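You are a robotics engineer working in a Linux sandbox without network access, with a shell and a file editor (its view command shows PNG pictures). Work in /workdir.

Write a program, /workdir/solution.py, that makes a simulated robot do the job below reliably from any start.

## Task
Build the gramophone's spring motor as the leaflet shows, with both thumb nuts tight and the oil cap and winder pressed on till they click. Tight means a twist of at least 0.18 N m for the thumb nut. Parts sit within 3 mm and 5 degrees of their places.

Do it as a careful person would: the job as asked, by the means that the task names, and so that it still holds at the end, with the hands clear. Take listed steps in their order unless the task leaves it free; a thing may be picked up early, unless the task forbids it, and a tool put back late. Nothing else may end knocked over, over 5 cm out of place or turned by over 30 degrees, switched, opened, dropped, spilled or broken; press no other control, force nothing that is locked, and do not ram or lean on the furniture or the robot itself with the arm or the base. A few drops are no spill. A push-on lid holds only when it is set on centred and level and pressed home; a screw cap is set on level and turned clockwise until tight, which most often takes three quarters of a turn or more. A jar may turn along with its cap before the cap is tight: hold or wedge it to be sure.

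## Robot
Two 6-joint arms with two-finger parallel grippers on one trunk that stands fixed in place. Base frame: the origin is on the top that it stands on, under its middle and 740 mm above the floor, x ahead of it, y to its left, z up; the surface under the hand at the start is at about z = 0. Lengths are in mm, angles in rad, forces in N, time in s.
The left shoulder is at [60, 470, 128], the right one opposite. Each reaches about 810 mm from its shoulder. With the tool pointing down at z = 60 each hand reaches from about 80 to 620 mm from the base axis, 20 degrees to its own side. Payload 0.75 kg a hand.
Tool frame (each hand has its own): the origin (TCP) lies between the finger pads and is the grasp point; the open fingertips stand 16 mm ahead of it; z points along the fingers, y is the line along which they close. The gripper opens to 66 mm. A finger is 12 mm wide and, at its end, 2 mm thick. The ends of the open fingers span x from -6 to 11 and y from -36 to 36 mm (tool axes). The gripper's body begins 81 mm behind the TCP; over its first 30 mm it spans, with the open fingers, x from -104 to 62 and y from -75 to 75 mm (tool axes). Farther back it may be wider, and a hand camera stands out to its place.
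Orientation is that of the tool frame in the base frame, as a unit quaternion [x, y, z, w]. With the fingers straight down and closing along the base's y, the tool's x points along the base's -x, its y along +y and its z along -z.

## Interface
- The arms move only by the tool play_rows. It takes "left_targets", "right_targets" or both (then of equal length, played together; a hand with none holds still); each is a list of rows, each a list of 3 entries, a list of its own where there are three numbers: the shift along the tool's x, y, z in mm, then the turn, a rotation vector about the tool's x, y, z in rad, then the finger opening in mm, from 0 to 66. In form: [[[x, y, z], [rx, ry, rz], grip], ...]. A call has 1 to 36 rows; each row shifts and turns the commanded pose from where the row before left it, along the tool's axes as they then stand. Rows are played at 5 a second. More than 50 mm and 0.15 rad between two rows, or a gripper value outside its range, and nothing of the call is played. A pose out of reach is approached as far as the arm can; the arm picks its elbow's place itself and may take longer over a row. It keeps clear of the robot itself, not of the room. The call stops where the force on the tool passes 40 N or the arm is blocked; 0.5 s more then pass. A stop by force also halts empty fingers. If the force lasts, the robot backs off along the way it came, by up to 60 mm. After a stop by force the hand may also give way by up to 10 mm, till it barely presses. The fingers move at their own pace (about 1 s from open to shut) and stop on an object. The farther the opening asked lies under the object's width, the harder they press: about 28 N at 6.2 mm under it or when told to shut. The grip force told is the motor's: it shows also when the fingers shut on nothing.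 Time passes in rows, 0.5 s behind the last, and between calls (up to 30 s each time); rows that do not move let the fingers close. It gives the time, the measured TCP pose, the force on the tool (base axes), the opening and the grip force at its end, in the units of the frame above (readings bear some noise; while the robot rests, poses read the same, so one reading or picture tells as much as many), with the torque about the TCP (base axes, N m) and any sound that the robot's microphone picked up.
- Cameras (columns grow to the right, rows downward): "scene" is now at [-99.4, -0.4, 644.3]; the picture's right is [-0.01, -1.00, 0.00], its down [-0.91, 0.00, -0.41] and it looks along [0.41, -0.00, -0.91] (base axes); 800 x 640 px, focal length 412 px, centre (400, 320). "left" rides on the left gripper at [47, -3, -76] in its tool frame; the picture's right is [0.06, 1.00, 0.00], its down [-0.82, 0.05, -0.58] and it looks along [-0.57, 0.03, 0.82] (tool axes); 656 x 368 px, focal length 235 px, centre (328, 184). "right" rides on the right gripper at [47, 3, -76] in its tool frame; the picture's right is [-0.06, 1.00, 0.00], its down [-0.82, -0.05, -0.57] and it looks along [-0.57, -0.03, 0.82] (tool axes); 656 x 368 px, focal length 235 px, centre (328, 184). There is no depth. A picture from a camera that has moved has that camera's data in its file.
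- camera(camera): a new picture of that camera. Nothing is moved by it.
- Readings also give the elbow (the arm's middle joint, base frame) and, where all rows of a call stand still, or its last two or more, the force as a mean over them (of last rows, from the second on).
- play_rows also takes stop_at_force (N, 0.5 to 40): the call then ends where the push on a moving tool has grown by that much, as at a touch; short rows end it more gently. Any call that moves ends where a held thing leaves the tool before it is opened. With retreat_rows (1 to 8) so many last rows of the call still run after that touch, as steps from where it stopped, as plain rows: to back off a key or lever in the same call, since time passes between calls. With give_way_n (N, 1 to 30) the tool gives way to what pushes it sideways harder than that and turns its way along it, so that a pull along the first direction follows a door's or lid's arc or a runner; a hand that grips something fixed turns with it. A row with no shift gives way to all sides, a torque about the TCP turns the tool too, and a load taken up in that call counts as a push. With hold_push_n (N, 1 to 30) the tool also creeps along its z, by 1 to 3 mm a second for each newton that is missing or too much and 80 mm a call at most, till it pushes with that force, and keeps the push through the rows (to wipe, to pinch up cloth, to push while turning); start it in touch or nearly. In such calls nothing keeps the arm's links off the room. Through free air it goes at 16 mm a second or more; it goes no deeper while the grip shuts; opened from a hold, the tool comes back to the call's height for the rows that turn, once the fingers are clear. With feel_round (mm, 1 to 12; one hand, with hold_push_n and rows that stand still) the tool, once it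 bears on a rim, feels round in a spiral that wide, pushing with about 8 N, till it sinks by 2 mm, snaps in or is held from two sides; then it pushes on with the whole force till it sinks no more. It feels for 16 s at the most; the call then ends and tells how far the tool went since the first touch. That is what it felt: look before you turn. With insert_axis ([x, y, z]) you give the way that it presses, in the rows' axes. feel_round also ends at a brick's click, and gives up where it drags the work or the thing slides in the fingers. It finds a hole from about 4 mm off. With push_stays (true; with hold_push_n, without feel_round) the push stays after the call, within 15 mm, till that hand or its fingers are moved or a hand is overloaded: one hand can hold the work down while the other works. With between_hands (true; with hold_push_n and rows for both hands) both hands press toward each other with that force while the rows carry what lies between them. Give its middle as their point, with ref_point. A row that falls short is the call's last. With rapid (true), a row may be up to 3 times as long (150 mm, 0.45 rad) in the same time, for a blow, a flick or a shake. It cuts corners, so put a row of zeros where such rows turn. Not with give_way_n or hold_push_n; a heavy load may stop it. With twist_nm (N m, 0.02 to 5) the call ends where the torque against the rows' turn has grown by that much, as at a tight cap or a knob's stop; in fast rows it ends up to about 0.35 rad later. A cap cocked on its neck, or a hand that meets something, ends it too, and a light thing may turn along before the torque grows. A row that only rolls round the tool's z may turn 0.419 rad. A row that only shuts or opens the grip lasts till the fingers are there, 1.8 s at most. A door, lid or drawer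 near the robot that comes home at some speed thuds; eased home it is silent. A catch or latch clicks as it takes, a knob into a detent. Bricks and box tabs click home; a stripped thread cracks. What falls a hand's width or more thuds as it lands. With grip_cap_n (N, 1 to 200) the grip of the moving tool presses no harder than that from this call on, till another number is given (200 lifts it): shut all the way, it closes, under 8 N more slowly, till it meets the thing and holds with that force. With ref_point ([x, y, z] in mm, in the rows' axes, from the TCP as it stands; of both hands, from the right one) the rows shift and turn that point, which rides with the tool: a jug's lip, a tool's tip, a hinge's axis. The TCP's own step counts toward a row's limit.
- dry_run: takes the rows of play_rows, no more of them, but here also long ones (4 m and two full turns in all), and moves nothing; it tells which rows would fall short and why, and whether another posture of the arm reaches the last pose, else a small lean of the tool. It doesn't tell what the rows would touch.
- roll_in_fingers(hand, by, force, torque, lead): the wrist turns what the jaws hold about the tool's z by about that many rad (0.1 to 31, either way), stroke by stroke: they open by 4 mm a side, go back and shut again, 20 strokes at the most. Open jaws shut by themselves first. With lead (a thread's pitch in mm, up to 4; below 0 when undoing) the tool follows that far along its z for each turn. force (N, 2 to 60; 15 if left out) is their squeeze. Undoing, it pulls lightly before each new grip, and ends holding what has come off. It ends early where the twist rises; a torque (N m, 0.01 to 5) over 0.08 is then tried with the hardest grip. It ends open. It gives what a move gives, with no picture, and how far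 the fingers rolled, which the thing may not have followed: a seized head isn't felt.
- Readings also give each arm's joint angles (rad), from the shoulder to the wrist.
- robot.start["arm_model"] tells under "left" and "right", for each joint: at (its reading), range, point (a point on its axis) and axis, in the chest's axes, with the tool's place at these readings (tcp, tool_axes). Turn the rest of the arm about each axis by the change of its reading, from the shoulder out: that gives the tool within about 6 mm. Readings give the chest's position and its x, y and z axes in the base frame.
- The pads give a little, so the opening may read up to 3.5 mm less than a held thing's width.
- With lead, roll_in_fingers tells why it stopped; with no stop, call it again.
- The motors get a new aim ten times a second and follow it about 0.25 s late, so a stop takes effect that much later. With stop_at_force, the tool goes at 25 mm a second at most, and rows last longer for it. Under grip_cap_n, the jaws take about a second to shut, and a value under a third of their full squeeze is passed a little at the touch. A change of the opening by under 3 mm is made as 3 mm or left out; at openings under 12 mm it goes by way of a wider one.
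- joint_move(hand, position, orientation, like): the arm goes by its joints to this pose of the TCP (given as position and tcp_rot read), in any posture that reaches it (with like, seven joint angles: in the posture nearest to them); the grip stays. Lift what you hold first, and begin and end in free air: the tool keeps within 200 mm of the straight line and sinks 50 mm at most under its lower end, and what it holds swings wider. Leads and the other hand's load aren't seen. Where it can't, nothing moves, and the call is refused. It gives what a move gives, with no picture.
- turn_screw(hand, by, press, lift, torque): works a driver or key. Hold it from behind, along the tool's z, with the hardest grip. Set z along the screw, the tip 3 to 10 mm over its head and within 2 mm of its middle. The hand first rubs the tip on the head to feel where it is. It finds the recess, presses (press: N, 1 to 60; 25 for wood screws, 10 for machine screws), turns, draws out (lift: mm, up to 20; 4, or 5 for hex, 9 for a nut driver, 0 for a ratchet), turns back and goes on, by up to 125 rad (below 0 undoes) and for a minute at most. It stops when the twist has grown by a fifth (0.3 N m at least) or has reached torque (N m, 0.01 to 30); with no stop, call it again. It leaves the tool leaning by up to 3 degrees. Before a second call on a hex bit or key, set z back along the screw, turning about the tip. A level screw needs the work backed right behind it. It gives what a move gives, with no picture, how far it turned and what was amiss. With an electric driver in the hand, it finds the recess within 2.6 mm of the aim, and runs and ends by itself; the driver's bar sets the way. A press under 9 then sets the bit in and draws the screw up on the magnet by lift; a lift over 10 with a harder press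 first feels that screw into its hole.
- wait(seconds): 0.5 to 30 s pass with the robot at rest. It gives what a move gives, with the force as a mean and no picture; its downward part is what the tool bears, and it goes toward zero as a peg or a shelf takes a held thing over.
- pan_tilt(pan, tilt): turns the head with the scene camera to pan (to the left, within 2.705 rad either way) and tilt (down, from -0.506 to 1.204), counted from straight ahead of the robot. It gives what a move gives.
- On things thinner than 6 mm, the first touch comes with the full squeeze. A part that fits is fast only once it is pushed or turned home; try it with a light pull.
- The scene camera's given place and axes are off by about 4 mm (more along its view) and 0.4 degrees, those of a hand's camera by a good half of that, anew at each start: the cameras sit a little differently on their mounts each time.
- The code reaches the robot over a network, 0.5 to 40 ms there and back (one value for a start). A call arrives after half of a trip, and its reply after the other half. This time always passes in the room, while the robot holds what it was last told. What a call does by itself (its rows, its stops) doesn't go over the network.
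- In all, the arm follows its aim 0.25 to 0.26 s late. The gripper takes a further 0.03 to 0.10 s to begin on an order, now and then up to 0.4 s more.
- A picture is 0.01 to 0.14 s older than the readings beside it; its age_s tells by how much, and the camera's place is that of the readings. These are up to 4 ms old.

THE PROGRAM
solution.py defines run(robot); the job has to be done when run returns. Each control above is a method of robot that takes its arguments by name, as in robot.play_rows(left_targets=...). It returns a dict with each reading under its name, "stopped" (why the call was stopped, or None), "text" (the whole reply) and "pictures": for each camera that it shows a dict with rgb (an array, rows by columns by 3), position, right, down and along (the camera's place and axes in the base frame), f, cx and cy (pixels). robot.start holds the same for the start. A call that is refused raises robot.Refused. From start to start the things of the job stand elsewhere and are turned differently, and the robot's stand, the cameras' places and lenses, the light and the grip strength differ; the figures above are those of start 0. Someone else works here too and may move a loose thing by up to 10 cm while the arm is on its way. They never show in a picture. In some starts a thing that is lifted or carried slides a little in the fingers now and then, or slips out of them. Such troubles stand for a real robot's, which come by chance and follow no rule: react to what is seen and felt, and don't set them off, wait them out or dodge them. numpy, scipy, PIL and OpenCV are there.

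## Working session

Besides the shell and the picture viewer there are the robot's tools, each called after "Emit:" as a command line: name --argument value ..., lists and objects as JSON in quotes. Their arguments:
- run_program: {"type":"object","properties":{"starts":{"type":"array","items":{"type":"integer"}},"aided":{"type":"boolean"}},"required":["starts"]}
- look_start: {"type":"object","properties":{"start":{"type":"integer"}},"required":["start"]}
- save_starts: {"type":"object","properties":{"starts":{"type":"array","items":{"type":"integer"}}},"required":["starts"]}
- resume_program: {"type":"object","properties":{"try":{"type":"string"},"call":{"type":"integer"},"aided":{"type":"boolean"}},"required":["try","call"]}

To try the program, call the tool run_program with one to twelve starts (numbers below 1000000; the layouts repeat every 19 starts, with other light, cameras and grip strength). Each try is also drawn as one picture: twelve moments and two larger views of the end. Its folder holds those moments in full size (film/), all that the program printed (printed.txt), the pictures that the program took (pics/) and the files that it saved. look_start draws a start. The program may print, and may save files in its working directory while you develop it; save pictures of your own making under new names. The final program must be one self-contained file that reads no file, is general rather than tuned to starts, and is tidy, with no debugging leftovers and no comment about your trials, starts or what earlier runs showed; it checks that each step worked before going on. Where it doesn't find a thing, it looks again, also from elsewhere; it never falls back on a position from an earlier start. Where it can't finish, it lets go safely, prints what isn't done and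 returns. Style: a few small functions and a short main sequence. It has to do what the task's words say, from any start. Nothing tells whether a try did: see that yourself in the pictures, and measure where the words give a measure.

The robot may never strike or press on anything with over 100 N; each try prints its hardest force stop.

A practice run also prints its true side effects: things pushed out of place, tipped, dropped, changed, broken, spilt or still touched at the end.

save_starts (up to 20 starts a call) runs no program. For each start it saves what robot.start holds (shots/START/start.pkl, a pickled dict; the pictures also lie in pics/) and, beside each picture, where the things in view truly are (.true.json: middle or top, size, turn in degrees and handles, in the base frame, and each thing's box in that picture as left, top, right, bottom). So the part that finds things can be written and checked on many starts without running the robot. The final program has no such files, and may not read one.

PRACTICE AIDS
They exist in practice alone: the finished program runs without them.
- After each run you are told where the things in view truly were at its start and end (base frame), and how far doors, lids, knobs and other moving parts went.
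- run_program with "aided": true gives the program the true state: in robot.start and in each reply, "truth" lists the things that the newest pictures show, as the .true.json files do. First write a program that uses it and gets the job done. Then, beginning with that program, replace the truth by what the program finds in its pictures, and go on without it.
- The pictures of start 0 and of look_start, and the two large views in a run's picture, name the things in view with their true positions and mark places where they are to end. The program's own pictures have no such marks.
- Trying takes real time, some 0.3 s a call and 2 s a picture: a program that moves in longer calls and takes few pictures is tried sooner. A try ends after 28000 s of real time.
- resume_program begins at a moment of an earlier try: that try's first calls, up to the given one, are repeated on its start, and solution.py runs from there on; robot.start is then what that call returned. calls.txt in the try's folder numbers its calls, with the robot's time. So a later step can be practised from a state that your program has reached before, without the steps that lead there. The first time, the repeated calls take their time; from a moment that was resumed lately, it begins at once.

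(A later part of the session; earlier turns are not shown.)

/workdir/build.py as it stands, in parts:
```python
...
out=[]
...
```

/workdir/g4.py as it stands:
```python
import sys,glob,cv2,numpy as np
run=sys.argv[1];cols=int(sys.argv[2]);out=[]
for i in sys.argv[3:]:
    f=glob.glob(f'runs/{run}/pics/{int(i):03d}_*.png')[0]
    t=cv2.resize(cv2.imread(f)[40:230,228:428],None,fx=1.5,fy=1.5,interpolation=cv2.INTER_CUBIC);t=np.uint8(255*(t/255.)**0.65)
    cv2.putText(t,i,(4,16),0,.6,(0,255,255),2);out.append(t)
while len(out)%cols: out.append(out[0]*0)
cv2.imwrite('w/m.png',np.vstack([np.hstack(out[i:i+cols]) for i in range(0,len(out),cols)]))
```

Emit:
run_program --starts '[176,177,178,179,180,181,182,183,184,185,186,187]'

```text
start 176: the program ran to its end; ended at 1171 s after 949 calls; force stops 0; side effects: none; picture: runs/051_start176/film.png
truly, at the start (base frame, mm): fibre wheel middle [49.0, 169.0, 19.0], turned -95.0 degrees; spring barrel middle [228.0, 375.0, 13.0], turned 84.0 degrees; brass wheel middle [359.0, 199.0, 20.0], turned 120.0 degrees; ratchet middle [335.0, -6.0, 8.0], turned -86.0 degrees; governor middle [120.0, 345.0, 20.0], turned -11.0 degrees; motor bridge middle [337.0, -275.0, 27.0], turned -76.0 degrees; pillar middle [380.0, 52.0, 21.0], turned 71.0 degrees; rubber cushion middle [313.0, -124.0, 5.0], turned 21.0 degrees; pillar middle [205.0, -280.0, 21.0], turned -46.0 degrees; rubber cushion middle [224.0, -358.0, 5.0], turned -171.0 degrees; turntable hub middle [180.0, 172.0, 9.0], turned -15.0 degrees; thumb nut middle [297.0, -78.0, 7.0], turned -11.0 degrees; thumb nut middle [3.0, -147.0, 7.0], turned 9.0 degrees; oil cap middle [274.0, 143.0, 9.0], turned -16.0 degrees; winder middle [81.0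, -285.0, 9.0], turned 20.0 degrees; leaflet middle [523.0, 45.0, 133.0], turned -94.0 degrees
truly, at the end (base frame, mm): fibre wheel middle [200.0, -23.0, 37.0], turned -94.0 degrees; spring barrel middle [200.0, 45.0, 31.0], turned 24.0 degrees; brass wheel middle [200.0, 9.0, 38.0], turned 75.0 degrees; governor middle [197.0, -54.0, 38.0], turned 111.0 degrees; motor bridge middle [199.0, 0.0, 64.0], turned -90.0 degrees; pillar middle [200.0, 90.0, 39.0], turned 58.0 degrees; pillar middle [200.0, -90.0, 39.0], turned -23.0 degrees; rubber cushion middle [200.0, -90.0, 73.0], turned -112.0 degrees; turntable hub middle [200.0, -23.0, 77.0], turned -60.0 degrees; thumb nut middle [200.0, 90.0, 84.0], turned -31.0 degrees; thumb nut middle [200.0, -90.0, 84.0], turned -58.0 degrees; oil cap middle [200.0, -53.0, 78.0], turned 0.0 degrees; winder middle [200.0, 45.0, 89.0], turned 90.0 degrees; bridge rest middle [337.0, -275.0, 11.0], turned -76.0 degrees; wheel board middle [280.0, 245.0, 13.0], turned -90.0 degrees; mug middle [570.0, -530.0, 48.0], turned -78.0 degrees
Setback with the rubber cushion: it has shifted in the fingers
Setback with the rubber cushion: it isn't on its post
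The spring motor is built.

start 177: the program ran to its end; ended at 1112 s after 796 calls; force stops 0; side effects: none; picture: runs/051_start177/film.png
truly, at the start (base frame, mm): fibre wheel middle [55.0, 123.0, 19.0], turned -164.0 degrees; spring barrel middle [79.0, 316.0, 13.0], turned 143.0 degrees; brass wheel middle [359.0, 337.0, 20.0], turned -47.0 degrees; ratchet middle [53.0, -71.0, 8.0], turned -15.0 degrees; governor middle [42.0, 216.0, 20.0], turned 125.0 degrees; motor bridge middle [283.0, -232.0, 27.0], turned -90.0 degrees; pillar middle [315.0, 29.0, 21.0], turned 84.0 degrees; rubber cushion middle [95.0, -344.0, 5.0], turned 56.0 degrees; pillar middle [107.0, -252.0, 21.0], turned 109.0 degrees; rubber cushion middle [392.0, 140.0, 5.0], turned 66.0 degrees; turntable hub middle [162.0, 339.0, 9.0], turned 34.0 degrees; thumb nut middle [408.0, -224.0, 7.0], turned -110.0 degrees; thumb nut middle [198.0, -240.0, 7.0], turned 56.0 degrees; oil cap middle [125.0, -173.0, 9.0], turned 25.0 degrees; winder middle [297.0, 138.0, 9.0], turned -70.0 degrees; leaflet middle [533.0, 75.0, 133.0], turned -92.0 degrees
truly, at the end (base frame, mm): fibre wheel middle [200.0, 27.0, 37.0], turned -179.0 degrees; spring barrel middle [200.0, 95.0, 31.0], turned 143.0 degrees; brass wheel middle [359.0, 337.0, 20.0], turned -47.0 degrees; ratchet middle [302.0, -32.0, 10.0], turned -64.0 degrees; governor middle [42.0, 216.0, 20.0], turned 125.0 degrees; motor bridge middle [283.0, -232.0, 27.0], turned -90.0 degrees; pillar middle [315.0, 29.0, 21.0], turned 84.0 degrees; rubber cushion middle [95.0, -344.0, 5.0], turned 56.0 degrees; pillar middle [107.0, -252.0, 21.0], turned 109.0 degrees; rubber cushion middle [392.0, 140.0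, 5.0], turned 66.0 degrees; turntable hub middle [162.0, 339.0, 9.0], turned 34.0 degrees; thumb nut middle [408.0, -224.0, 7.0], turned -110.0 degrees; thumb nut middle [198.0, -240.0, 7.0], turned 56.0 degrees; oil cap middle [125.0, -173.0, 9.0], turned 25.0 degrees; winder middle [297.0, 138.0, 9.0], turned -70.0 degrees; wheel board middle [296.0, 313.0, 13.0], turned -79.0 degrees
Setback with the ratchet: stopped in row 2 (left hand): the held thing left the tool; the commanded pose is now the measured one
Setback with the ratchet: the fingers didn't get the ratchet
Setback with the ratchet: the fingers didn't get the ratchet
Setback with the ratchet: the fingers didn't get the ratchet
Setback with the ratchet: the fingers didn't get the ratchet
Setback with the ratchet: the fingers didn't get the ratchet
Setback with the ratchet: the fingers didn't get the ratchet
Setback with the ratchet: a pose is out of the arm's reach
Setback with the ratchet: a pose is out of the arm's reach
Setback with the ratchet: a pose is out of the arm's reach
Setback with the ratchet: a pose is out of the arm's reach
Setback with the ratchet: the fingers didn't get the ratchet
Setback with the ratchet: the fingers didn't get the ratchet
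Setback with the ratchet: the fingers didn't get the ratchet
Setback with the ratchet: the ratchet isn't where it was seen
Setback with the ratchet: the ratchet slid off its post
Setback with the ratchet: it isn't on its post
Setback with the ratchet: the ratchet isn't where it was seen
Setback with the ratchet: the ratchet slid off its post
Stopped: ratchet on post 2: the ratchet slid off its post
Not done: ratchet on post 2, brass wheel on post 3, governor on post 5, pillar on post 1, pillar on post 6, motor bridge on post 4, rubber cushion on post 1, rubber cushion on post 6, thumb nut on post 1, thumb nut on post 6, winder on post 2, turntable hub on post 4, oil cap on post 5

start 178: the program ran to its end; ended at 3940 s after 2681 calls; force stops 0; side effects: none; picture: runs/051_start178/film.png
truly, at the start (base frame, mm): fibre wheel middle [60.0, 118.0, 19.0], turned 108.0 degrees; spring barrel middle [370.0, 277.0, 13.0], turned -176.0 degrees; brass wheel middle [331.0, 175.0, 20.0], turned -7.0 degrees; ratchet middle [66.0, 314.0, 8.0], turned -157.0 degrees; governor middle [205.0, 340.0, 20.0], turned -174.0 degrees; motor bridge middle [223.0, -321.0, 27.0], turned -109.0 degrees; pillar middle [364.0, 72.0, 21.0], turned 18.0 degrees; rubber cushion middle [78.0, -344.0, 5.0], turned -135.0 degrees; pillar middle [301.0, -73.0, 21.0], turned -52.0 degrees; rubber cushion middle [462.0, -281.0, 5.0], turned 29.0 degrees; turntable hub middle [98.0, 31.0, 9.0], turned -166.0 degrees; thumb nut middle [-7.0, -263.0, 7.0], turned -160.0 degrees; thumb nut middle [78.0, -24.0, 7.0], turned -172.0 degrees; oil cap middle [167.0, 239.0, 9.0], turned -164.0 degrees; winder middle [351.0, -178.0, 9.0], turned -10.0 degrees; leaflet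 middle [532.0, 49.0, 133.0], turned -91.0 degrees
truly, at the end (base frame, mm): fibre wheel middle [200.0, -23.0, 37.0], turned 93.0 degrees; spring barrel middle [200.0, 45.0, 31.0], turned 136.0 degrees; brass wheel middle [200.0, 9.0, 38.0], turned -47.0 degrees; ratchet middle [200.0, 45.0, 51.0], turned -159.0 degrees; governor middle [125.0, 294.0, 20.0], turned 50.0 degrees; motor bridge middle [223.0, -321.0, 27.0], turned -109.0 degrees; pillar middle [102.0, 44.0, 21.0], turned -15.0 degrees; rubber cushion middle [78.0, -344.0, 5.0], turned -135.0 degrees; pillar middle [301.0, -73.0, 21.0], turned -52.0 degrees; rubber cushion middle [462.0, -281.0, 5.0], turned 29.0 degrees; turntable hub middle [103.0, -76.0, 9.0], turned -156.0 degrees; thumb nut middle [-7.0, -263.0, 7.0], turned -160.0 degrees; thumb nut middle [78.0, -24.0, 7.0], turned -172.0 degrees; oil cap middle [167.0, 239.0, 9.0], turned -164.0 degrees; winder middle [312.0, 0.0, 9.0], turned 152.0 degrees; bridge rest middle [223.0, -321.0, 11.0], turned -109.0 degrees
Setback with the governor: the governor isn't where it was seen
Setback with the governor: the fingers didn't get the governor
Setback with the governor: the governor isn't where it was seen
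Setback with the governor: the governor isn't where it was seen
Setback with the governor: the governor isn't where it was seen
Setback with the governor: the governor isn't where it was seen
Setback with the governor: the governor isn't where it was seen
Setback with the governor: the governor isn't where it was seen
Setback with the governor: the governor isn't where it was seen
Setback with the governor: the governor isn't where it was seen
Setback with the governor: the governor isn't where it was seen
Setback with the governor: the governor isn't where it was seen
Setback with the governor: the governor isn't where it was seen
Setback with the governor: the governor isn't where it was seen
Setback with the governor: the governor isn't where it was seen
Setback with the governor: the governor isn't where it was seen
Setback with the governor: the governor isn't where it was seen
Stopped: governor on post 5: the governor isn't where it was seen
Not done: governor on post 5, pillar on post 1, pillar on post 6, motor bridge on post 4, rubber cushion on post 1, rubber cushion on post 6, thumb nut on post 1, thumb nut on post 6, winder on post 2, turntable hub on post 4, oil cap on post 5

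start 179: the program ran to its end; ended at 1475 s after 1080 calls; force stops 0; side effects: none; picture: runs/051_start179/film.png
truly, at the start (base frame, mm): fibre wheel middle [329.0, 70.0, 19.0], turned -62.0 degrees; spring barrel middle [177.0, 212.0, 13.0], turned 92.0 degrees; brass wheel middle [45.0, 204.0, 20.0], turned 115.0 degrees; ratchet middle [67.0, 182.0, 8.0], turned 171.0 degrees; governor middle [345.0, 279.0, 20.0], turned -115.0 degrees; motor bridge middle [269.0, -284.0, 27.0], turned -89.0 degrees; pillar middle [318.0, -60.0, 21.0], turned -74.0 degrees; rubber cushion middle [105.0, -197.0, 5.0], turned 116.0 degrees; pillar middle [359.0, -313.0, 21.0], turned 66.0 degrees; rubber cushion middle [55.0, 69.0, 5.0], turned -37.0 degrees; turntable hub middle [130.0, 345.0, 9.0], turned -131.0 degrees; thumb nut middle [170.0, -159.0, 7.0], turned 128.0 degrees; thumb nut middle [320.0, -122.0, 7.0], turned 64.0 degrees; oil cap middle [203.0, -239.0, 9.0], turned -3.0 degrees; winder middle [80.0, -58.0, 9.0], turned -92.0 degrees; wheel board middle [280.0, 245.0, 13.0], turned -90.0 degrees
truly, at the end (base frame, mm): fibre wheel middle [200.0, -23.0, 37.0], turned -92.0 degrees; spring barrel middle [200.0, 45.0, 31.0], turned 63.0 degrees; brass wheel middle [200.0, 9.0, 38.0], turned -95.0 degrees; motor bridge middle [200.0, 0.0, 64.0], turned -90.0 degrees; pillar middle [200.0, 90.0, 39.0], turned -104.0 degrees; rubber cushion middle [200.0, -90.0, 73.0], turned 131.0 degrees; pillar middle [200.0, -90.0, 39.0], turned 125.0 degrees; turntable hub middle [200.0, -23.0, 77.0], turned -162.0 degrees; thumb nut middle [200.0, -90.0, 84.0], turned 119.0 degrees; thumb nut middle [200.0, 90.0, 84.0], turned 20.0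 degrees; oil cap middle [200.0, -53.0, 78.0], turned 87.0 degrees; winder middle [200.0, 45.0, 89.0], turned 90.0 degrees; bridge rest middle [269.0, -284.0, 11.0], turned -89.0 degrees; wheel board middle [280.0, 245.0, 13.0], turned -90.0 degrees; mug middle [570.0, -530.0, 48.0], turned -78.0 degrees
Setback with the brass wheel: the brass wheel isn't where it was seen
Setback with the brass wheel: the brass wheel isn't where it was seen
Setback with the brass wheel: the brass wheel isn't where it was seen
Setback with the brass wheel: the brass wheel isn't where it was seen
Setback with the winder: the hands can't meet
The spring motor is built.

start 180: the program ran to its end; ended at 1932 s after 1137 calls; force stops 0; side effects: none; picture: runs/051_start180/film.png
truly, at the start (base frame, mm): fibre wheel middle [62.0, 177.0, 19.0], turned -162.0 degrees; spring barrel middle [175.0, 268.0, 13.0], turned 63.0 degrees; brass wheel middle [329.0, 272.0, 20.0], turned -61.0 degrees; ratchet middle [343.0, 289.0, 8.0], turned 9.0 degrees; governor middle [90.0, -8.0, 20.0], turned -7.0 degrees; motor bridge middle [334.0, -284.0, 27.0], turned -93.0 degrees; pillar middle [309.0, -142.0, 21.0], turned -81.0 degrees; rubber cushion middle [17.0, -197.0, 5.0], turned 123.0 degrees; pillar middle [259.0, -156.0, 21.0], turned -141.0 degrees; rubber cushion middle [59.0, -299.0, 5.0], turned 82.0 degrees; turntable hub middle [41.0, -78.0, 9.0], turned -93.0 degrees; thumb nut middle [292.0, 58.0, 7.0], turned 78.0 degrees; thumb nut middle [98.0, -181.0, 7.0], turned 109.0 degrees; oil cap middle [166.0, -392.0, 9.0], turned -10.0 degrees; winder middle [149.0, -316.0, 9.0], turned -57.0 degrees; leaflet middle [506.0, 81.0, 133.0], turned -97.0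 degrees
truly, at the end (base frame, mm): fibre wheel middle [200.0, -23.0, 37.0], turned -162.0 degrees; spring barrel middle [200.0, 45.0, 31.0], turned 38.0 degrees; brass wheel middle [200.0, 9.0, 38.0], turned -122.0 degrees; ratchet middle [200.0, 45.0, 51.0], turned -79.0 degrees; governor middle [89.0, 49.0, 14.0], turned 9.0 degrees; motor bridge middle [334.0, -284.0, 27.0], turned -93.0 degrees; pillar middle [309.0, -142.0, 21.0], turned -81.0 degrees; rubber cushion middle [17.0, -197.0, 5.0], turned 123.0 degrees; pillar middle [259.0, -156.0, 21.0], turned -141.0 degrees; rubber cushion middle [59.0, -299.0, 5.0], turned 82.0 degrees; turntable hub middle [41.0, -78.0, 9.0], turned -93.0 degrees; thumb nut middle [292.0, 58.0, 7.0], turned 78.0 degrees; thumb nut middle [98.0, -181.0, 7.0], turned 109.0 degrees; oil cap middle [166.0, -392.0, 9.0], turned -10.0 degrees; winder middle [149.0, -316.0, 9.0], turned -57.0 degrees; bridge rest middle [334.0, -284.0, 11.0], turned -93.0 degrees
Setback with the governor: the governor isn't where it was seen
Setback with the governor: the governor isn't where it was seen
Setback with the governor: the governor isn't where it was seen
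Setback with the governor: the governor isn't where it was seen
Setback with the governor: the governor isn't where it was seen
Setback with the governor: the governor isn't where it was seen
Setback with the governor: the governor isn't where it was seen
Setback with the governor: the governor isn't where it was seen
Setback with the governor: the governor isn't where it was seen
Setback with the governor: the governor isn't where it was seen
Setback with the governor: the governor isn't where it was seen
Setback with the governor: the governor isn't where it was seen
Setback with the governor: the governor isn't where it was seen
Setback with the governor: the governor isn't where it was seen
Setback with the governor: the governor isn't where it was seen
Setback with the governor: the governor isn't where it was seen
Setback with the governor: the governor isn't where it was seen
Setback with the governor: the governor isn't where it was seen
Setback with the governor: the governor isn't where it was seen
Setback with the governor: the governor isn't where it was seen
Stopped: governor on post 5: the governor isn't where it was seen
Not done: governor on post 5, pillar on post 1, pillar on post 6, motor bridge on post 4, rubber cushion on post 1, rubber cushion on post 6, thumb nut on post 1, thumb nut on post 6, winder on post 2, turntable hub on post 4, oil cap on post 5

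start 181: the program ran to its end; ended at 1260 s after 988 calls; force stops 0; side effects: none; picture: runs/051_start181/film.png
truly, at the start (base frame, mm): fibre wheel middle [182.0, 199.0, 19.0], turned 37.0 degrees; spring barrel middle [373.0, 363.0, 13.0], turned -1.0 degrees; brass wheel middle [330.0, 127.0, 20.0], turned -18.0 degrees; ratchet middle [111.0, -78.0, 8.0], turned -34.0 degrees; governor middle [206.0, 268.0, 20.0], turned -176.0 degrees; motor bridge middle [256.0, -269.0, 27.0], turned -94.0 degrees; pillar middle [373.0, -18.0, 21.0], turned -102.0 degrees; rubber cushion middle [324.0, -223.0, 5.0], turned 152.0 degrees; pillar middle [117.0, -274.0, 21.0], turned -149.0 degrees; rubber cushion middle [287.0, -13.0, 5.0], turned 38.0 degrees; turntable hub middle [63.0, 203.0, 9.0], turned -42.0 degrees; thumb nut middle [92.0, -331.0, 7.0], turned 70.0 degrees; thumb nut middle [332.0, 60.0, 7.0], turned 31.0 degrees; oil cap middle [176.0, 357.0, 9.0], turned -87.0 degrees; winder middle [368.0, -94.0, 9.0], turned 80.0 degrees; wheel board middle [280.0, 245.0, 13.0], turned -90.0 degrees
truly, at the end (base frame, mm): fibre wheel middle [200.0, -23.0, 37.0], turned 14.0 degrees; spring barrel middle [200.0, 45.0, 31.0], turned -76.0 degrees; brass wheel middle [200.0, 9.0, 38.0], turned -64.0 degrees; governor middle [198.0, -55.0, 38.0], turned 144.0 degrees; motor bridge middle [199.0, 0.0, 64.0], turned -90.0 degrees; pillar middle [200.0, 90.0, 39.0], turned -172.0 degrees; rubber cushion middle [199.0, -90.0, 73.0], turned -112.0 degrees; pillar middle [200.0, -90.0, 39.0], turned -124.0 degrees; turntable hub middle [200.0, -23.0, 77.0], turned -43.0 degrees; thumb nut middle [200.0, -90.0, 84.0], turned -28.0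 degrees; thumb nut middle [200.0, 90.0, 84.0], turned -15.0 degrees; oil cap middle [200.0, -53.0, 78.0], turned -132.0 degrees; winder middle [200.0, 45.0, 89.0], turned 90.0 degrees; bridge rest middle [256.0, -269.0, 11.0], turned -94.0 degrees; wheel board middle [280.0, 245.0, 13.0], turned -90.0 degrees; mug middle [570.0, -530.0, 48.0], turned -78.0 degrees
Setback with the ratchet: the ratchet isn't where it was seen
Setback with the pillar: stopped in row 3 (right hand): the held thing left the tool; the commanded pose is now the measured one
The spring motor is built.

start 182: the program ran to its end; ended at 1075 s after 895 calls; force stops 0; side effects: none; picture: runs/051_start182/film.png
truly, at the start (base frame, mm): fibre wheel middle [40.0, 166.0, 19.0], turned 3.0 degrees; spring barrel middle [120.0, 320.0, 13.0], turned 143.0 degrees; brass wheel middle [225.0, 283.0, 20.0], turned 123.0 degrees; ratchet middle [176.0, 173.0, 8.0], turned -135.0 degrees; governor middle [342.0, 298.0, 20.0], turned -20.0 degrees; motor bridge middle [278.0, -251.0, 27.0], turned -70.0 degrees; pillar middle [414.0, -314.0, 21.0], turned 15.0 degrees; rubber cushion middle [290.0, -57.0, 5.0], turned 52.0 degrees; pillar middle [78.0, -209.0, 21.0], turned 6.0 degrees; rubber cushion middle [78.0, -346.0, 5.0], turned 73.0 degrees; turntable hub middle [110.0, 184.0, 9.0], turned -144.0 degrees; thumb nut middle [174.0, -281.0, 7.0], turned 110.0 degrees; thumb nut middle [-5.0, -167.0, 7.0], turned -175.0 degrees; oil cap middle [105.0, 74.0, 9.0], turned 159.0 degrees; winder middle [170.0, -377.0, 9.0], turned 125.0 degrees; motor bed middle [200.0, 0.0, 48.0], turned -90.0 degrees
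truly, at the end (base frame, mm): fibre wheel middle [200.0, -23.0, 37.0], turned 4.0 degrees; spring barrel middle [200.0, 45.0, 31.0], turned 128.0 degrees; brass wheel middle [200.0, 9.0, 38.0], turned 77.0 degrees; governor middle [203.0, -53.0, 38.0], turned -81.0 degrees; motor bridge middle [200.0, 0.0, 64.0], turned -90.0 degrees; pillar middle [200.0, -90.0, 39.0], turned 66.0 degrees; pillar middle [200.0, 90.0, 39.0], turned -52.0 degrees; rubber cushion middle [200.0, -90.0, 73.0], turned -5.0 degrees; turntable hub middle [200.0, -23.0, 77.0], turned -160.0 degrees; thumb nut middle [200.0, -90.0, 84.0], turned 117.0 degrees; thumb nut middle [200.0, 90.0, 84.0], turned 90.0 degrees; oil cap middle [200.0, -53.0, 78.0], turned -143.0 degrees; winder middle [200.0, 45.0, 89.0], turned 90.0 degrees; bridge rest middle [278.0, -251.0, 11.0], turned -70.0 degrees; wheel board middle [280.0, 245.0, 13.0], turned -90.0 degrees; mug middle [570.0, -530.0, 48.0], turned -78.0 degrees
The spring motor is built.

start 183: the program ran to its end; ended at 1145 s after 925 calls; force stops 0; side effects: none; picture: runs/051_start183/film.png
truly, at the start (base frame, mm): fibre wheel middle [484.0, 301.0, 19.0], turned 157.0 degrees; spring barrel middle [93.0, 254.0, 13.0], turned -56.0 degrees; brass wheel middle [9.0, 250.0, 20.0], turned -20.0 degrees; ratchet middle [155.0, 329.0, 8.0], turned -138.0 degrees; governor middle [198.0, 428.0, 20.0], turned 38.0 degrees; motor bridge middle [287.0, -231.0, 27.0], turned -92.0 degrees; pillar middle [153.0, -301.0, 21.0], turned 100.0 degrees; rubber cushion middle [422.0, -291.0, 5.0], turned 156.0 degrees; pillar middle [81.0, -5.0, 21.0], turned -23.0 degrees; rubber cushion middle [390.0, 48.0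, 5.0], turned 51.0 degrees; turntable hub middle [127.0, -161.0, 9.0], turned -4.0 degrees; thumb nut middle [313.0, 155.0, 7.0], turned 7.0 degrees; thumb nut middle [296.0, -63.0, 7.0], turned 76.0 degrees; oil cap middle [182.0, -140.0, 9.0], turned -54.0 degrees; winder middle [54.0, -247.0, 9.0], turned 123.0 degrees; leaflet middle [534.0, -1.0, 133.0], turned -95.0 degrees
truly, at the end (base frame, mm): fibre wheel middle [200.0, 28.0, 37.0], turned 7.0 degrees; spring barrel middle [200.0, 95.0, 31.0], turned -73.0 degrees; brass wheel middle [200.0, 59.0, 38.0], turned -6.0 degrees; governor middle [201.0, 0.0, 38.0], turned -20.0 degrees; motor bridge middle [200.0, 50.0, 64.0], turned -90.0 degrees; pillar middle [200.0, -40.0, 39.0], turned 130.0 degrees; rubber cushion middle [200.0, -40.0, 73.0], turned -23.0 degrees; pillar middle [200.0, 140.0, 39.0], turned -13.0 degrees; turntable hub middle [200.0, 27.0, 77.0], turned 12.0 degrees; thumb nut middle [200.0, 140.0, 84.0], turned -62.0 degrees; thumb nut middle [200.0, -40.0, 84.0], turned 113.0 degrees; oil cap middle [200.0, -3.0, 78.0], turned -37.0 degrees; winder middle [200.0, 95.0, 89.0], turned 90.0 degrees; wheel board middle [280.0, 295.0, 13.0], turned -90.0 degrees; bridge rest middle [287.0, -231.0, 11.0], turned -92.0 degrees; mug middle [570.0, -480.0, 48.0], turned -78.0 degrees
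Setback with the rubber cushion: it has shifted in the fingers
Setback with the rubber cushion: it isn't on its post
The spring motor is built.

start 184: the program ran to its end; ended at 4077 s after 2729 calls; force stops 0; side effects: none; picture: runs/051_start184/film.png
truly, at the start (base frame, mm): fibre wheel middle [200.0, 299.0, 19.0], turned 86.0 degrees; spring barrel middle [321.0, -26.0, 13.0], turned -143.0 degrees; brass wheel middle [290.0, -170.0, 15.0], turned -134.0 degrees; ratchet middle [66.0, 65.0, 8.0], turned -62.0 degrees; governor middle [200.0, 155.0, 32.0], turned 12.0 degrees; motor bridge middle [281.0, -365.0, 27.0], turned -79.0 degrees; pillar middle [42.0, -221.0, 21.0], turned 98.0 degrees; rubber cushion middle [301.0, -97.0, 5.0], turned -108.0 degrees; pillar middle [376.0, -286.0, 21.0], turned 108.0 degrees; rubber cushion middle [84.0, -284.0, 5.0], turned 42.0 degrees; turntable hub middle [111.0, -205.0, 9.0], turned -77.0 degrees; thumb nut middle [177.0, -252.0, 7.0], turned -41.0 degrees; thumb nut middle [323.0, -179.0, 7.0], turned -177.0 degrees; oil cap middle [96.0, -41.0, 9.0], turned 175.0 degrees; winder middle [44.0, -86.0, 9.0], turned 96.0 degrees; bridge rest middle [281.0, -365.0, 11.0], turned -79.0 degrees
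truly, at the end (base frame, mm): fibre wheel middle [200.0, -123.0, 37.0], turned 125.0 degrees; spring barrel middle [200.0, -55.0, 31.0], turned -113.0 degrees; brass wheel middle [200.0, -91.0, 38.0], turned 147.0 degrees; governor middle [198.0, -152.0, 38.0], turned 67.0 degrees; motor bridge middle [200.0, -100.0, 64.0], turned -90.0 degrees; pillar middle [200.0, -190.0, 39.0], turned 101.0 degrees; pillar middle [200.0, -10.0, 39.0], turned 127.0 degrees; rubber cushion middle [200.0, -190.0, 73.0], turned 39.0 degrees; turntable hub middle [200.0, -123.0, 77.0], turned -13.0 degrees; thumb nut middle [200.0, -190.0, 84.0], turned -36.0 degrees; thumb nut middle [200.0, -10.0, 84.0], turned -139.0 degrees; oil cap middle [200.0, -153.0, 78.0], turned 151.0 degrees; winder middle [200.0, -55.0, 89.0], turned 90.0 degrees; bridge rest middle [281.0, -365.0, 11.0], turned -79.0 degrees; mug middle [570.0, -630.0, 48.0], turned -78.0 degrees; wheel board middle [199.0, 109.0, 13.0], turned -96.0 degrees
Setback with the brass wheel: stopped in row 3 (right hand): the held thing left the tool; the commanded pose is now the measured one
Setback with the governor: the governor slipped out of the fingers
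Setback with the governor: it isn't on its post
Setback with the governor: stopped in row 1 (right hand): the held thing left the tool; the commanded pose is now the measured one
Setback with the governor: it can't be seen or got at
Setback with the governor: stopped in row 3 (left hand): the held thing left the tool; the commanded pose is now the measured one
The spring motor is built.

start 185: the program ran to its end; ended at 1337 s after 1060 calls; force stops 0; side effects: none; picture: runs/051_start185/film.png
truly, at the start (base frame, mm): fibre wheel middle [9.0, 198.0, 19.0], turned -161.0 degrees; spring barrel middle [61.0, 276.0, 13.0], turned -99.0 degrees; brass wheel middle [115.0, 198.0, 20.0], turned -53.0 degrees; ratchet middle [75.0, 130.0, 8.0], turned -21.0 degrees; governor middle [334.0, 334.0, 20.0], turned 83.0 degrees; motor bridge middle [325.0, -280.0, 27.0], turned -93.0 degrees; pillar middle [245.0, -310.0, 21.0], turned 168.0 degrees; rubber cushion middle [362.0, 12.0, 5.0], turned 89.0 degrees; pillar middle [130.0, -334.0, 21.0], turned 19.0 degrees; rubber cushion middle [64.0, -161.0, 5.0], turned 112.0 degrees; turntable hub middle [142.0, -287.0, 9.0], turned 118.0 degrees; thumb nut middle [196.0, -397.0, 7.0], turned 21.0 degrees; thumb nut middle [244.0, -152.0, 7.0], turned -61.0 degrees; oil cap middle [125.0, -192.0, 9.0], turned -135.0 degrees; winder middle [334.0, -51.0, 9.0], turned -48.0 degrees; leaflet middle [525.0, 40.0, 133.0], turned -95.0 degrees
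truly, at the end (base frame, mm): fibre wheel middle [200.0, -23.0, 37.0], turned -142.0 degrees; spring barrel middle [200.0, 45.0, 31.0], turned -103.0 degrees; brass wheel middle [200.0, 9.0, 38.0], turned -115.0 degrees; governor middle [199.0, -50.0, 38.0], turned 23.0 degrees; motor bridge middle [199.0, -1.0, 64.0], turned -90.0 degrees; pillar middle [200.0, 90.0, 39.0], turned 7.0 degrees; pillar middle [200.0, -90.0, 39.0], turned 53.0 degrees; rubber cushion middle [200.0, -90.0, 73.0], turned 112.0 degrees; turntable hub middle [200.0, -23.0, 77.0], turned 148.0 degrees; thumb nut middle [200.0, -90.0, 84.0], turned 50.0 degrees; thumb nut middle [200.0, 90.0, 84.0], turned -140.0 degrees; oil cap middle [200.0, -53.0, 78.0], turned -119.0 degrees; winder middle [200.0, 45.0, 89.0], turned 91.0 degrees; bridge rest middle [325.0, -280.0, 11.0], turned -93.0 degrees; wheel board middle [280.0, 245.0, 13.0], turned -90.0 degrees; mug middle [570.0, -530.0, 48.0], turned -78.0 degrees
Setback with the brass wheel: stopped in row 3 (left hand): the held thing left the tool; the commanded pose is now the measured one
Setback with the pillar: stopped in row 3 (right hand): the held thing left the tool; the commanded pose is now the measured one
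Setback with the rubber cushion: it has shifted in the fingers
Setback with the rubber cushion: it isn't on its post
Setback with the thumb nut: stopped in row 2 (right hand): the held thing left the tool; the commanded pose is now the measured one
The spring motor is built.

start 186: the program ran to its end; ended at 1281 s after 1006 calls; force stops 0; side effects: none; picture: runs/051_start186/film.png
truly, at the start (base frame, mm): fibre wheel middle [82.0, 141.0, 19.0], turned -162.0 degrees; spring barrel middle [193.0, 183.0, 13.0], turned -133.0 degrees; brass wheel middle [304.0, 329.0, 32.0], turned -154.0 degrees; ratchet middle [287.0, 152.0, 8.0], turned -123.0 degrees; governor middle [66.0, 277.0, 20.0], turned 55.0 degrees; motor bridge middle [295.0, -276.0, 27.0], turned -90.0 degrees; pillar middle [109.0, -343.0, 21.0], turned 92.0 degrees; rubber cushion middle [360.0, -245.0, 5.0], turned 114.0 degrees; pillar middle [20.0, -102.0, 21.0], turned -94.0 degrees; rubber cushion middle [284.0, -127.0, 5.0], turned -23.0 degrees; turntable hub middle [373.0, -46.0, 9.0], turned -51.0 degrees; thumb nut middle [103.0, -97.0, 7.0], turned -60.0 degrees; thumb nut middle [325.0, 12.0, 7.0], turned 76.0 degrees; oil cap middle [19.0, -198.0, 9.0], turned -49.0 degrees; winder middle [326.0, 81.0, 9.0], turned 161.0 degrees; leaflet middle [513.0, 43.0, 133.0], turned -90.0 degrees
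truly, at the end (base frame, mm): fibre wheel middle [200.0, -23.0, 37.0], turned 157.0 degrees; spring barrel middle [200.0, 45.0, 31.0], turned -164.0 degrees; brass wheel middle [200.0, 10.0, 38.0], turned 143.0 degrees; governor middle [198.0, -51.0, 38.0], turned 49.0 degrees; motor bridge middle [199.0, 0.0, 64.0], turned -90.0 degrees; pillar middle [200.0, -90.0, 39.0], turned 112.0 degrees; pillar middle [200.0, 91.0, 39.0], turned -134.0 degrees; turntable hub middle [200.0, -23.0, 77.0], turned -111.0 degrees; thumb nut middle [200.0, -90.0, 84.0], turned -23.0 degrees; thumb nut middle [200.0, 90.0, 84.0], turned 20.0 degrees; oil cap middle [200.0, -53.0, 78.0], turned -64.0 degrees; winder middle [200.0, 45.0, 89.0], turned 90.0 degrees; bridge rest middle [295.0, -276.0, 11.0], turned -90.0 degrees; wheel board middle [322.0, 264.0, 13.0], turned -88.0 degrees; mug middle [570.0, -530.0, 48.0], turned -78.0 degrees
Setback with the fibre wheel: the fibre wheel isn't where it was seen
Setback with the thumb nut: the thumb nut slid off its post
Setback with the thumb nut: it isn't on its post
The spring motor is built.

start 187: the program ran to its end; ended at 1187 s after 934 calls; force stops 0; side effects: none; picture: runs/051_start187/film.png
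truly, at the start (base frame, mm): fibre wheel middle [135.0, 237.0, 19.0], turned -161.0 degrees; spring barrel middle [182.0, 360.0, 13.0], turned -177.0 degrees; brass wheel middle [91.0, 133.0, 20.0], turned -153.0 degrees; ratchet middle [197.0, 186.0, 8.0], turned 119.0 degrees; governor middle [9.0, 205.0, 20.0], turned -172.0 degrees; motor bridge middle [254.0, -301.0, 27.0], turned -98.0 degrees; pillar middle [88.0, -275.0, 21.0], turned 33.0 degrees; rubber cushion middle [336.0, -47.0, 5.0], turned 87.0 degrees; pillar middle [2.0, -106.0, 21.0], turned 1.0 degrees; rubber cushion middle [337.0, -6.0, 5.0], turned -92.0 degrees; turntable hub middle [121.0, -199.0, 9.0], turned -85.0 degrees; thumb nut middle [156.0, -321.0, 7.0], turned 19.0 degrees; thumb nut middle [43.0, -195.0, 7.0], turned -83.0 degrees; oil cap middle [319.0, 72.0, 9.0], turned 82.0 degrees; winder middle [354.0, -267.0, 9.0], turned 74.0 degrees; leaflet middle [494.0, 49.0, 133.0], turned -93.0 degrees
truly, at the end (base frame, mm): fibre wheel middle [200.0, -23.0, 37.0], turned -174.0 degrees; spring barrel middle [200.0, 45.0, 31.0], turned 138.0 degrees; brass wheel middle [200.0, 9.0, 38.0], turned -153.0 degrees; governor middle [201.0, -56.0, 38.0], turned -165.0 degrees; motor bridge middle [200.0, -1.0, 64.0], turned -90.0 degrees; pillar middle [200.0, -90.0, 39.0], turned 49.0 degrees; rubber cushion middle [200.0, -90.0, 73.0], turned 82.0 degrees; pillar middle [200.0, 90.0, 39.0], turned 24.0 degrees; turntable hub middle [200.0, -23.0, 77.0], turned -71.0 degrees; thumb nut middle [200.0, -90.0, 84.0], turned 29.0 degrees; thumb nut middle [200.0, 90.0, 84.0], turned -161.0 degrees; oil cap middle [200.0, -53.0, 78.0], turned 54.0 degrees; winder middle [200.0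, 45.0, 89.0], turned 90.0 degrees; bridge rest middle [254.0, -301.0, 11.0], turned -98.0 degrees; wheel board middle [280.0, 245.0, 13.0], turned -90.0 degrees; mug middle [570.0, -530.0, 48.0], turned -78.0 degrees
The spring motor is built.
```

```bash
cd /workdir; for s in 178 180; do echo $s; ls runs/051_start$s/pics | grep png | sort -n | sed -n 38,95p | sed 's/.png//;s/_left/L/;s/_right/R/;s/_scene/S/' | tr '\n' ' '; echo; done; cat g3.py
```

```text
178
232L 241L 244L 252L 257S 263L 265L 269L 277L 282L 289L 295S 300L 302L 316S 321L 323L 327L 342S 347L 357L 367L 377R 387L 396R 406L 416R 425L 435R 444L 454R 459S 464L 478S 483L 493L 502L 512R 521L 530R 540L 549R 559L 568R 577L 587R 592S 597L 610S 615L 624L 634R 643L 653R 662L 671R 680L 690R 
180
245L 255R 265L 275R 285L 295R 304L 314R 324L 334R 339S 344L 346L 348L 367S 372L 374L 379L 388L 393L 400L 405S 410L 412L 418L 427L 444L 450L 456S 481L 483L 497S 502L 512R 517S 522L 535S 540L 549R 555S 560L 573S 578L 583S 588L 601S 606R 611S 616L 629S 634L 643R 653R 658S 663L 676S 681R 686S 
import sys,glob,json,cv2,numpy as np
out=[]
for run in sorted(glob.glob(f'runs/{sys.argv[1]}_*')):
    js=sorted(glob.glob(run+'/pics/*_scene.json'),key=lambda p:int(p.split('/')[-1].split('_')[0]))[-1];c=json.load(open(js));im=cv2.imread(js[:-4]+'png')
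    s=int(run.split('start')[1])%19;y={2:100,6:50,12:50,13:-100}.get(s,0)
    p=np.array([200,y,55])-c['position']
    u=(p@c['right']/(p@c['along'])*c['f']+c['cx']);v=(p@c['down']/(p@c['along'])*c['f']+c['cy'])
    t=cv2.getRectSubPix(im,(170,80),(float(u),float(v)));t=cv2.resize(t,(510,240),interpolation=cv2.INTER_CUBIC);t=np.uint8(255*(t/255.)**0.65)
    cv2.putText(t,run[-3:],(4,16),0,.6,(0,0,255),2);out.append(t)
while len(out)%3: out.append(out[0]*0)
cv2.imwrite('w/m.png',np.vstack([np.hstack(out[i:i+3]) for i in range(0,len(out),3)]))
```

View /workdir/runs/051_start178/film.png

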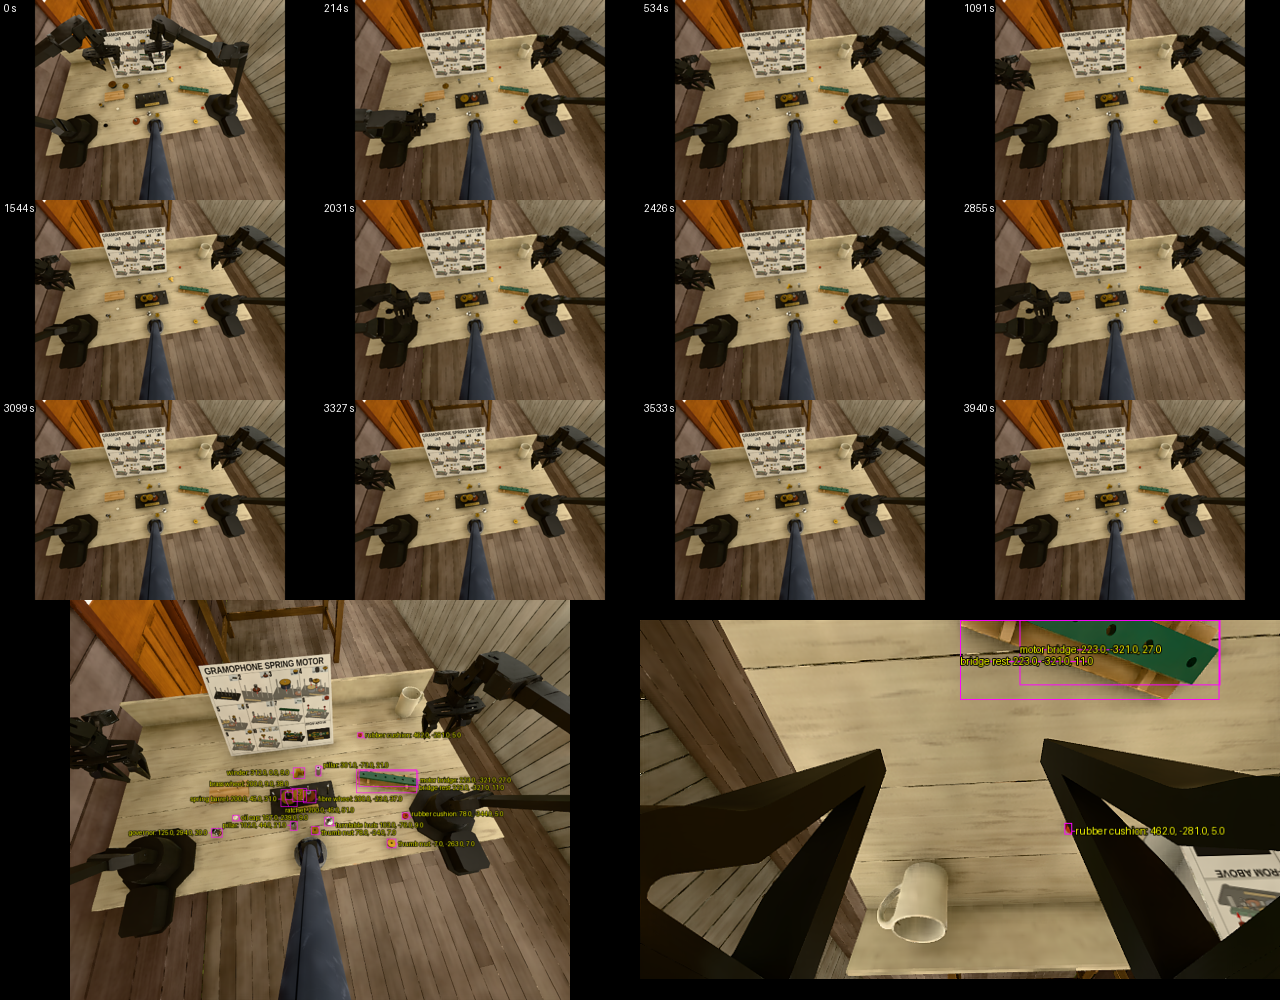

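```bash
cd /workdir && python3 g4.py 051_start178 4 300 302 321 323 327 464 597 615
```

```text
(no output)
```

View /workdir/w/m.png

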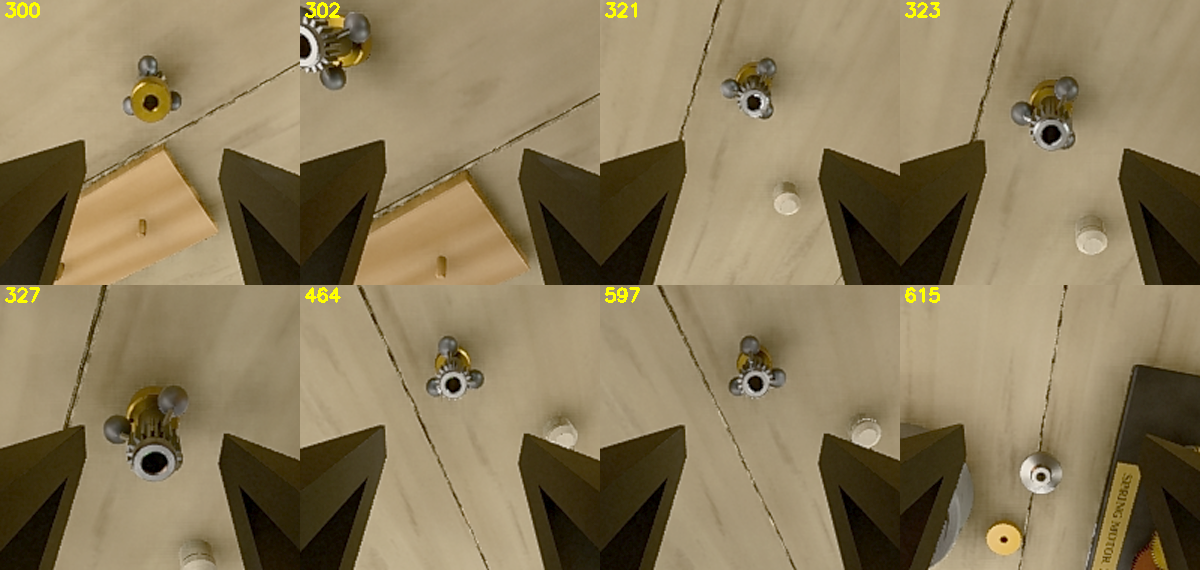

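```bash
cd /workdir && cat > h5.py <<'E'
import sys,glob,cv2,numpy as np
run=sys.argv[1];cols=int(sys.argv[2]);out=[]
for i in sys.argv[3:]:
    f=glob.glob(f'runs/{run}/pics/{int(i):03d}_*.png')[0];im=cv2.imread(f)
    t=cv2.resize(im[200:480,200:600],(400,280),interpolation=cv2.INTER_CUBIC) if 'scene' in f else im[0:280,128:528].copy();t=np.uint8(255*(t/255.)**0.7)
    cv2.putText(t,i,(4,16),0,.6,(0,255,255),2);out.append(t)
while len(out)%cols: out.append(out[0]*0)
cv2.imwrite('w/m.png',np.vstack([np.hstack(out[i:i+cols]) for i in range(0,len(out),cols)]))
E
python3 h5.py 051_start180 4 497 502 512 517 522 540 549 560
```

```text
(no output)
```

View /workdir/w/m.png

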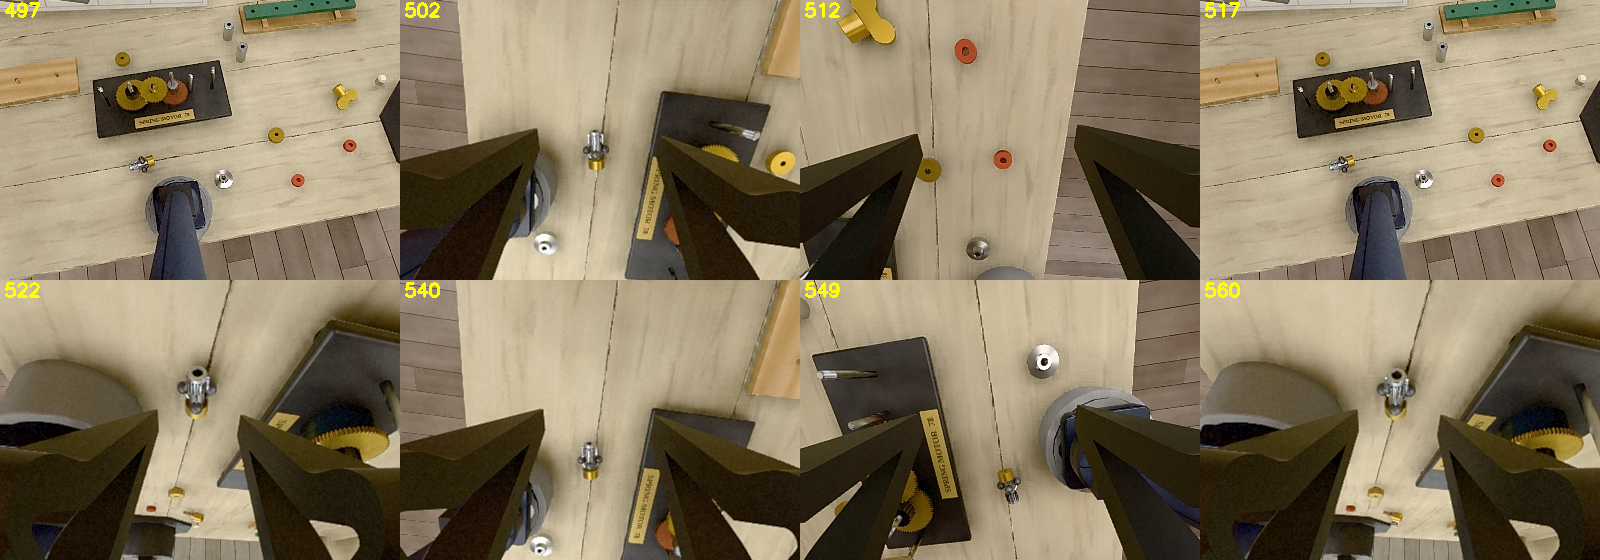

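```bash
cd /workdir && for s in 177; do echo $s; ls runs/051_start$s/pics | grep png | sort -n | sed -n 33,130p | sed 's/.png//;s/_left/L/;s/_right/R/;s/_scene/S/' | tr '\n' ' '; echo; done
```

```text
177
201L 210L 216S 222L 224L 231L 249S 255R 257R 263R 279S 285R 287R 296R 312S 318R 320R 333R 347R 360R 373R 389S 394R 396R 401R 416S 421R 423R 429R 444S 450R 453R 464R 509S 516R 518R 534R 561S 566L 568L 582L 597S 602L 604L 619L 626L 641S 646L 648L 656L 672S 677L 690S 695L 705R 710S 715L 717L 722L 730L 758S 763L 764L 777S 782L 795S 800L 802L 808L 810L 818L 
```

```bash
cd /workdir && python3 g4.py 051_start177 5 222 231 255 257 263 285 394 421 566 602 646 715 730 763 800
```

```text
(no output)
```

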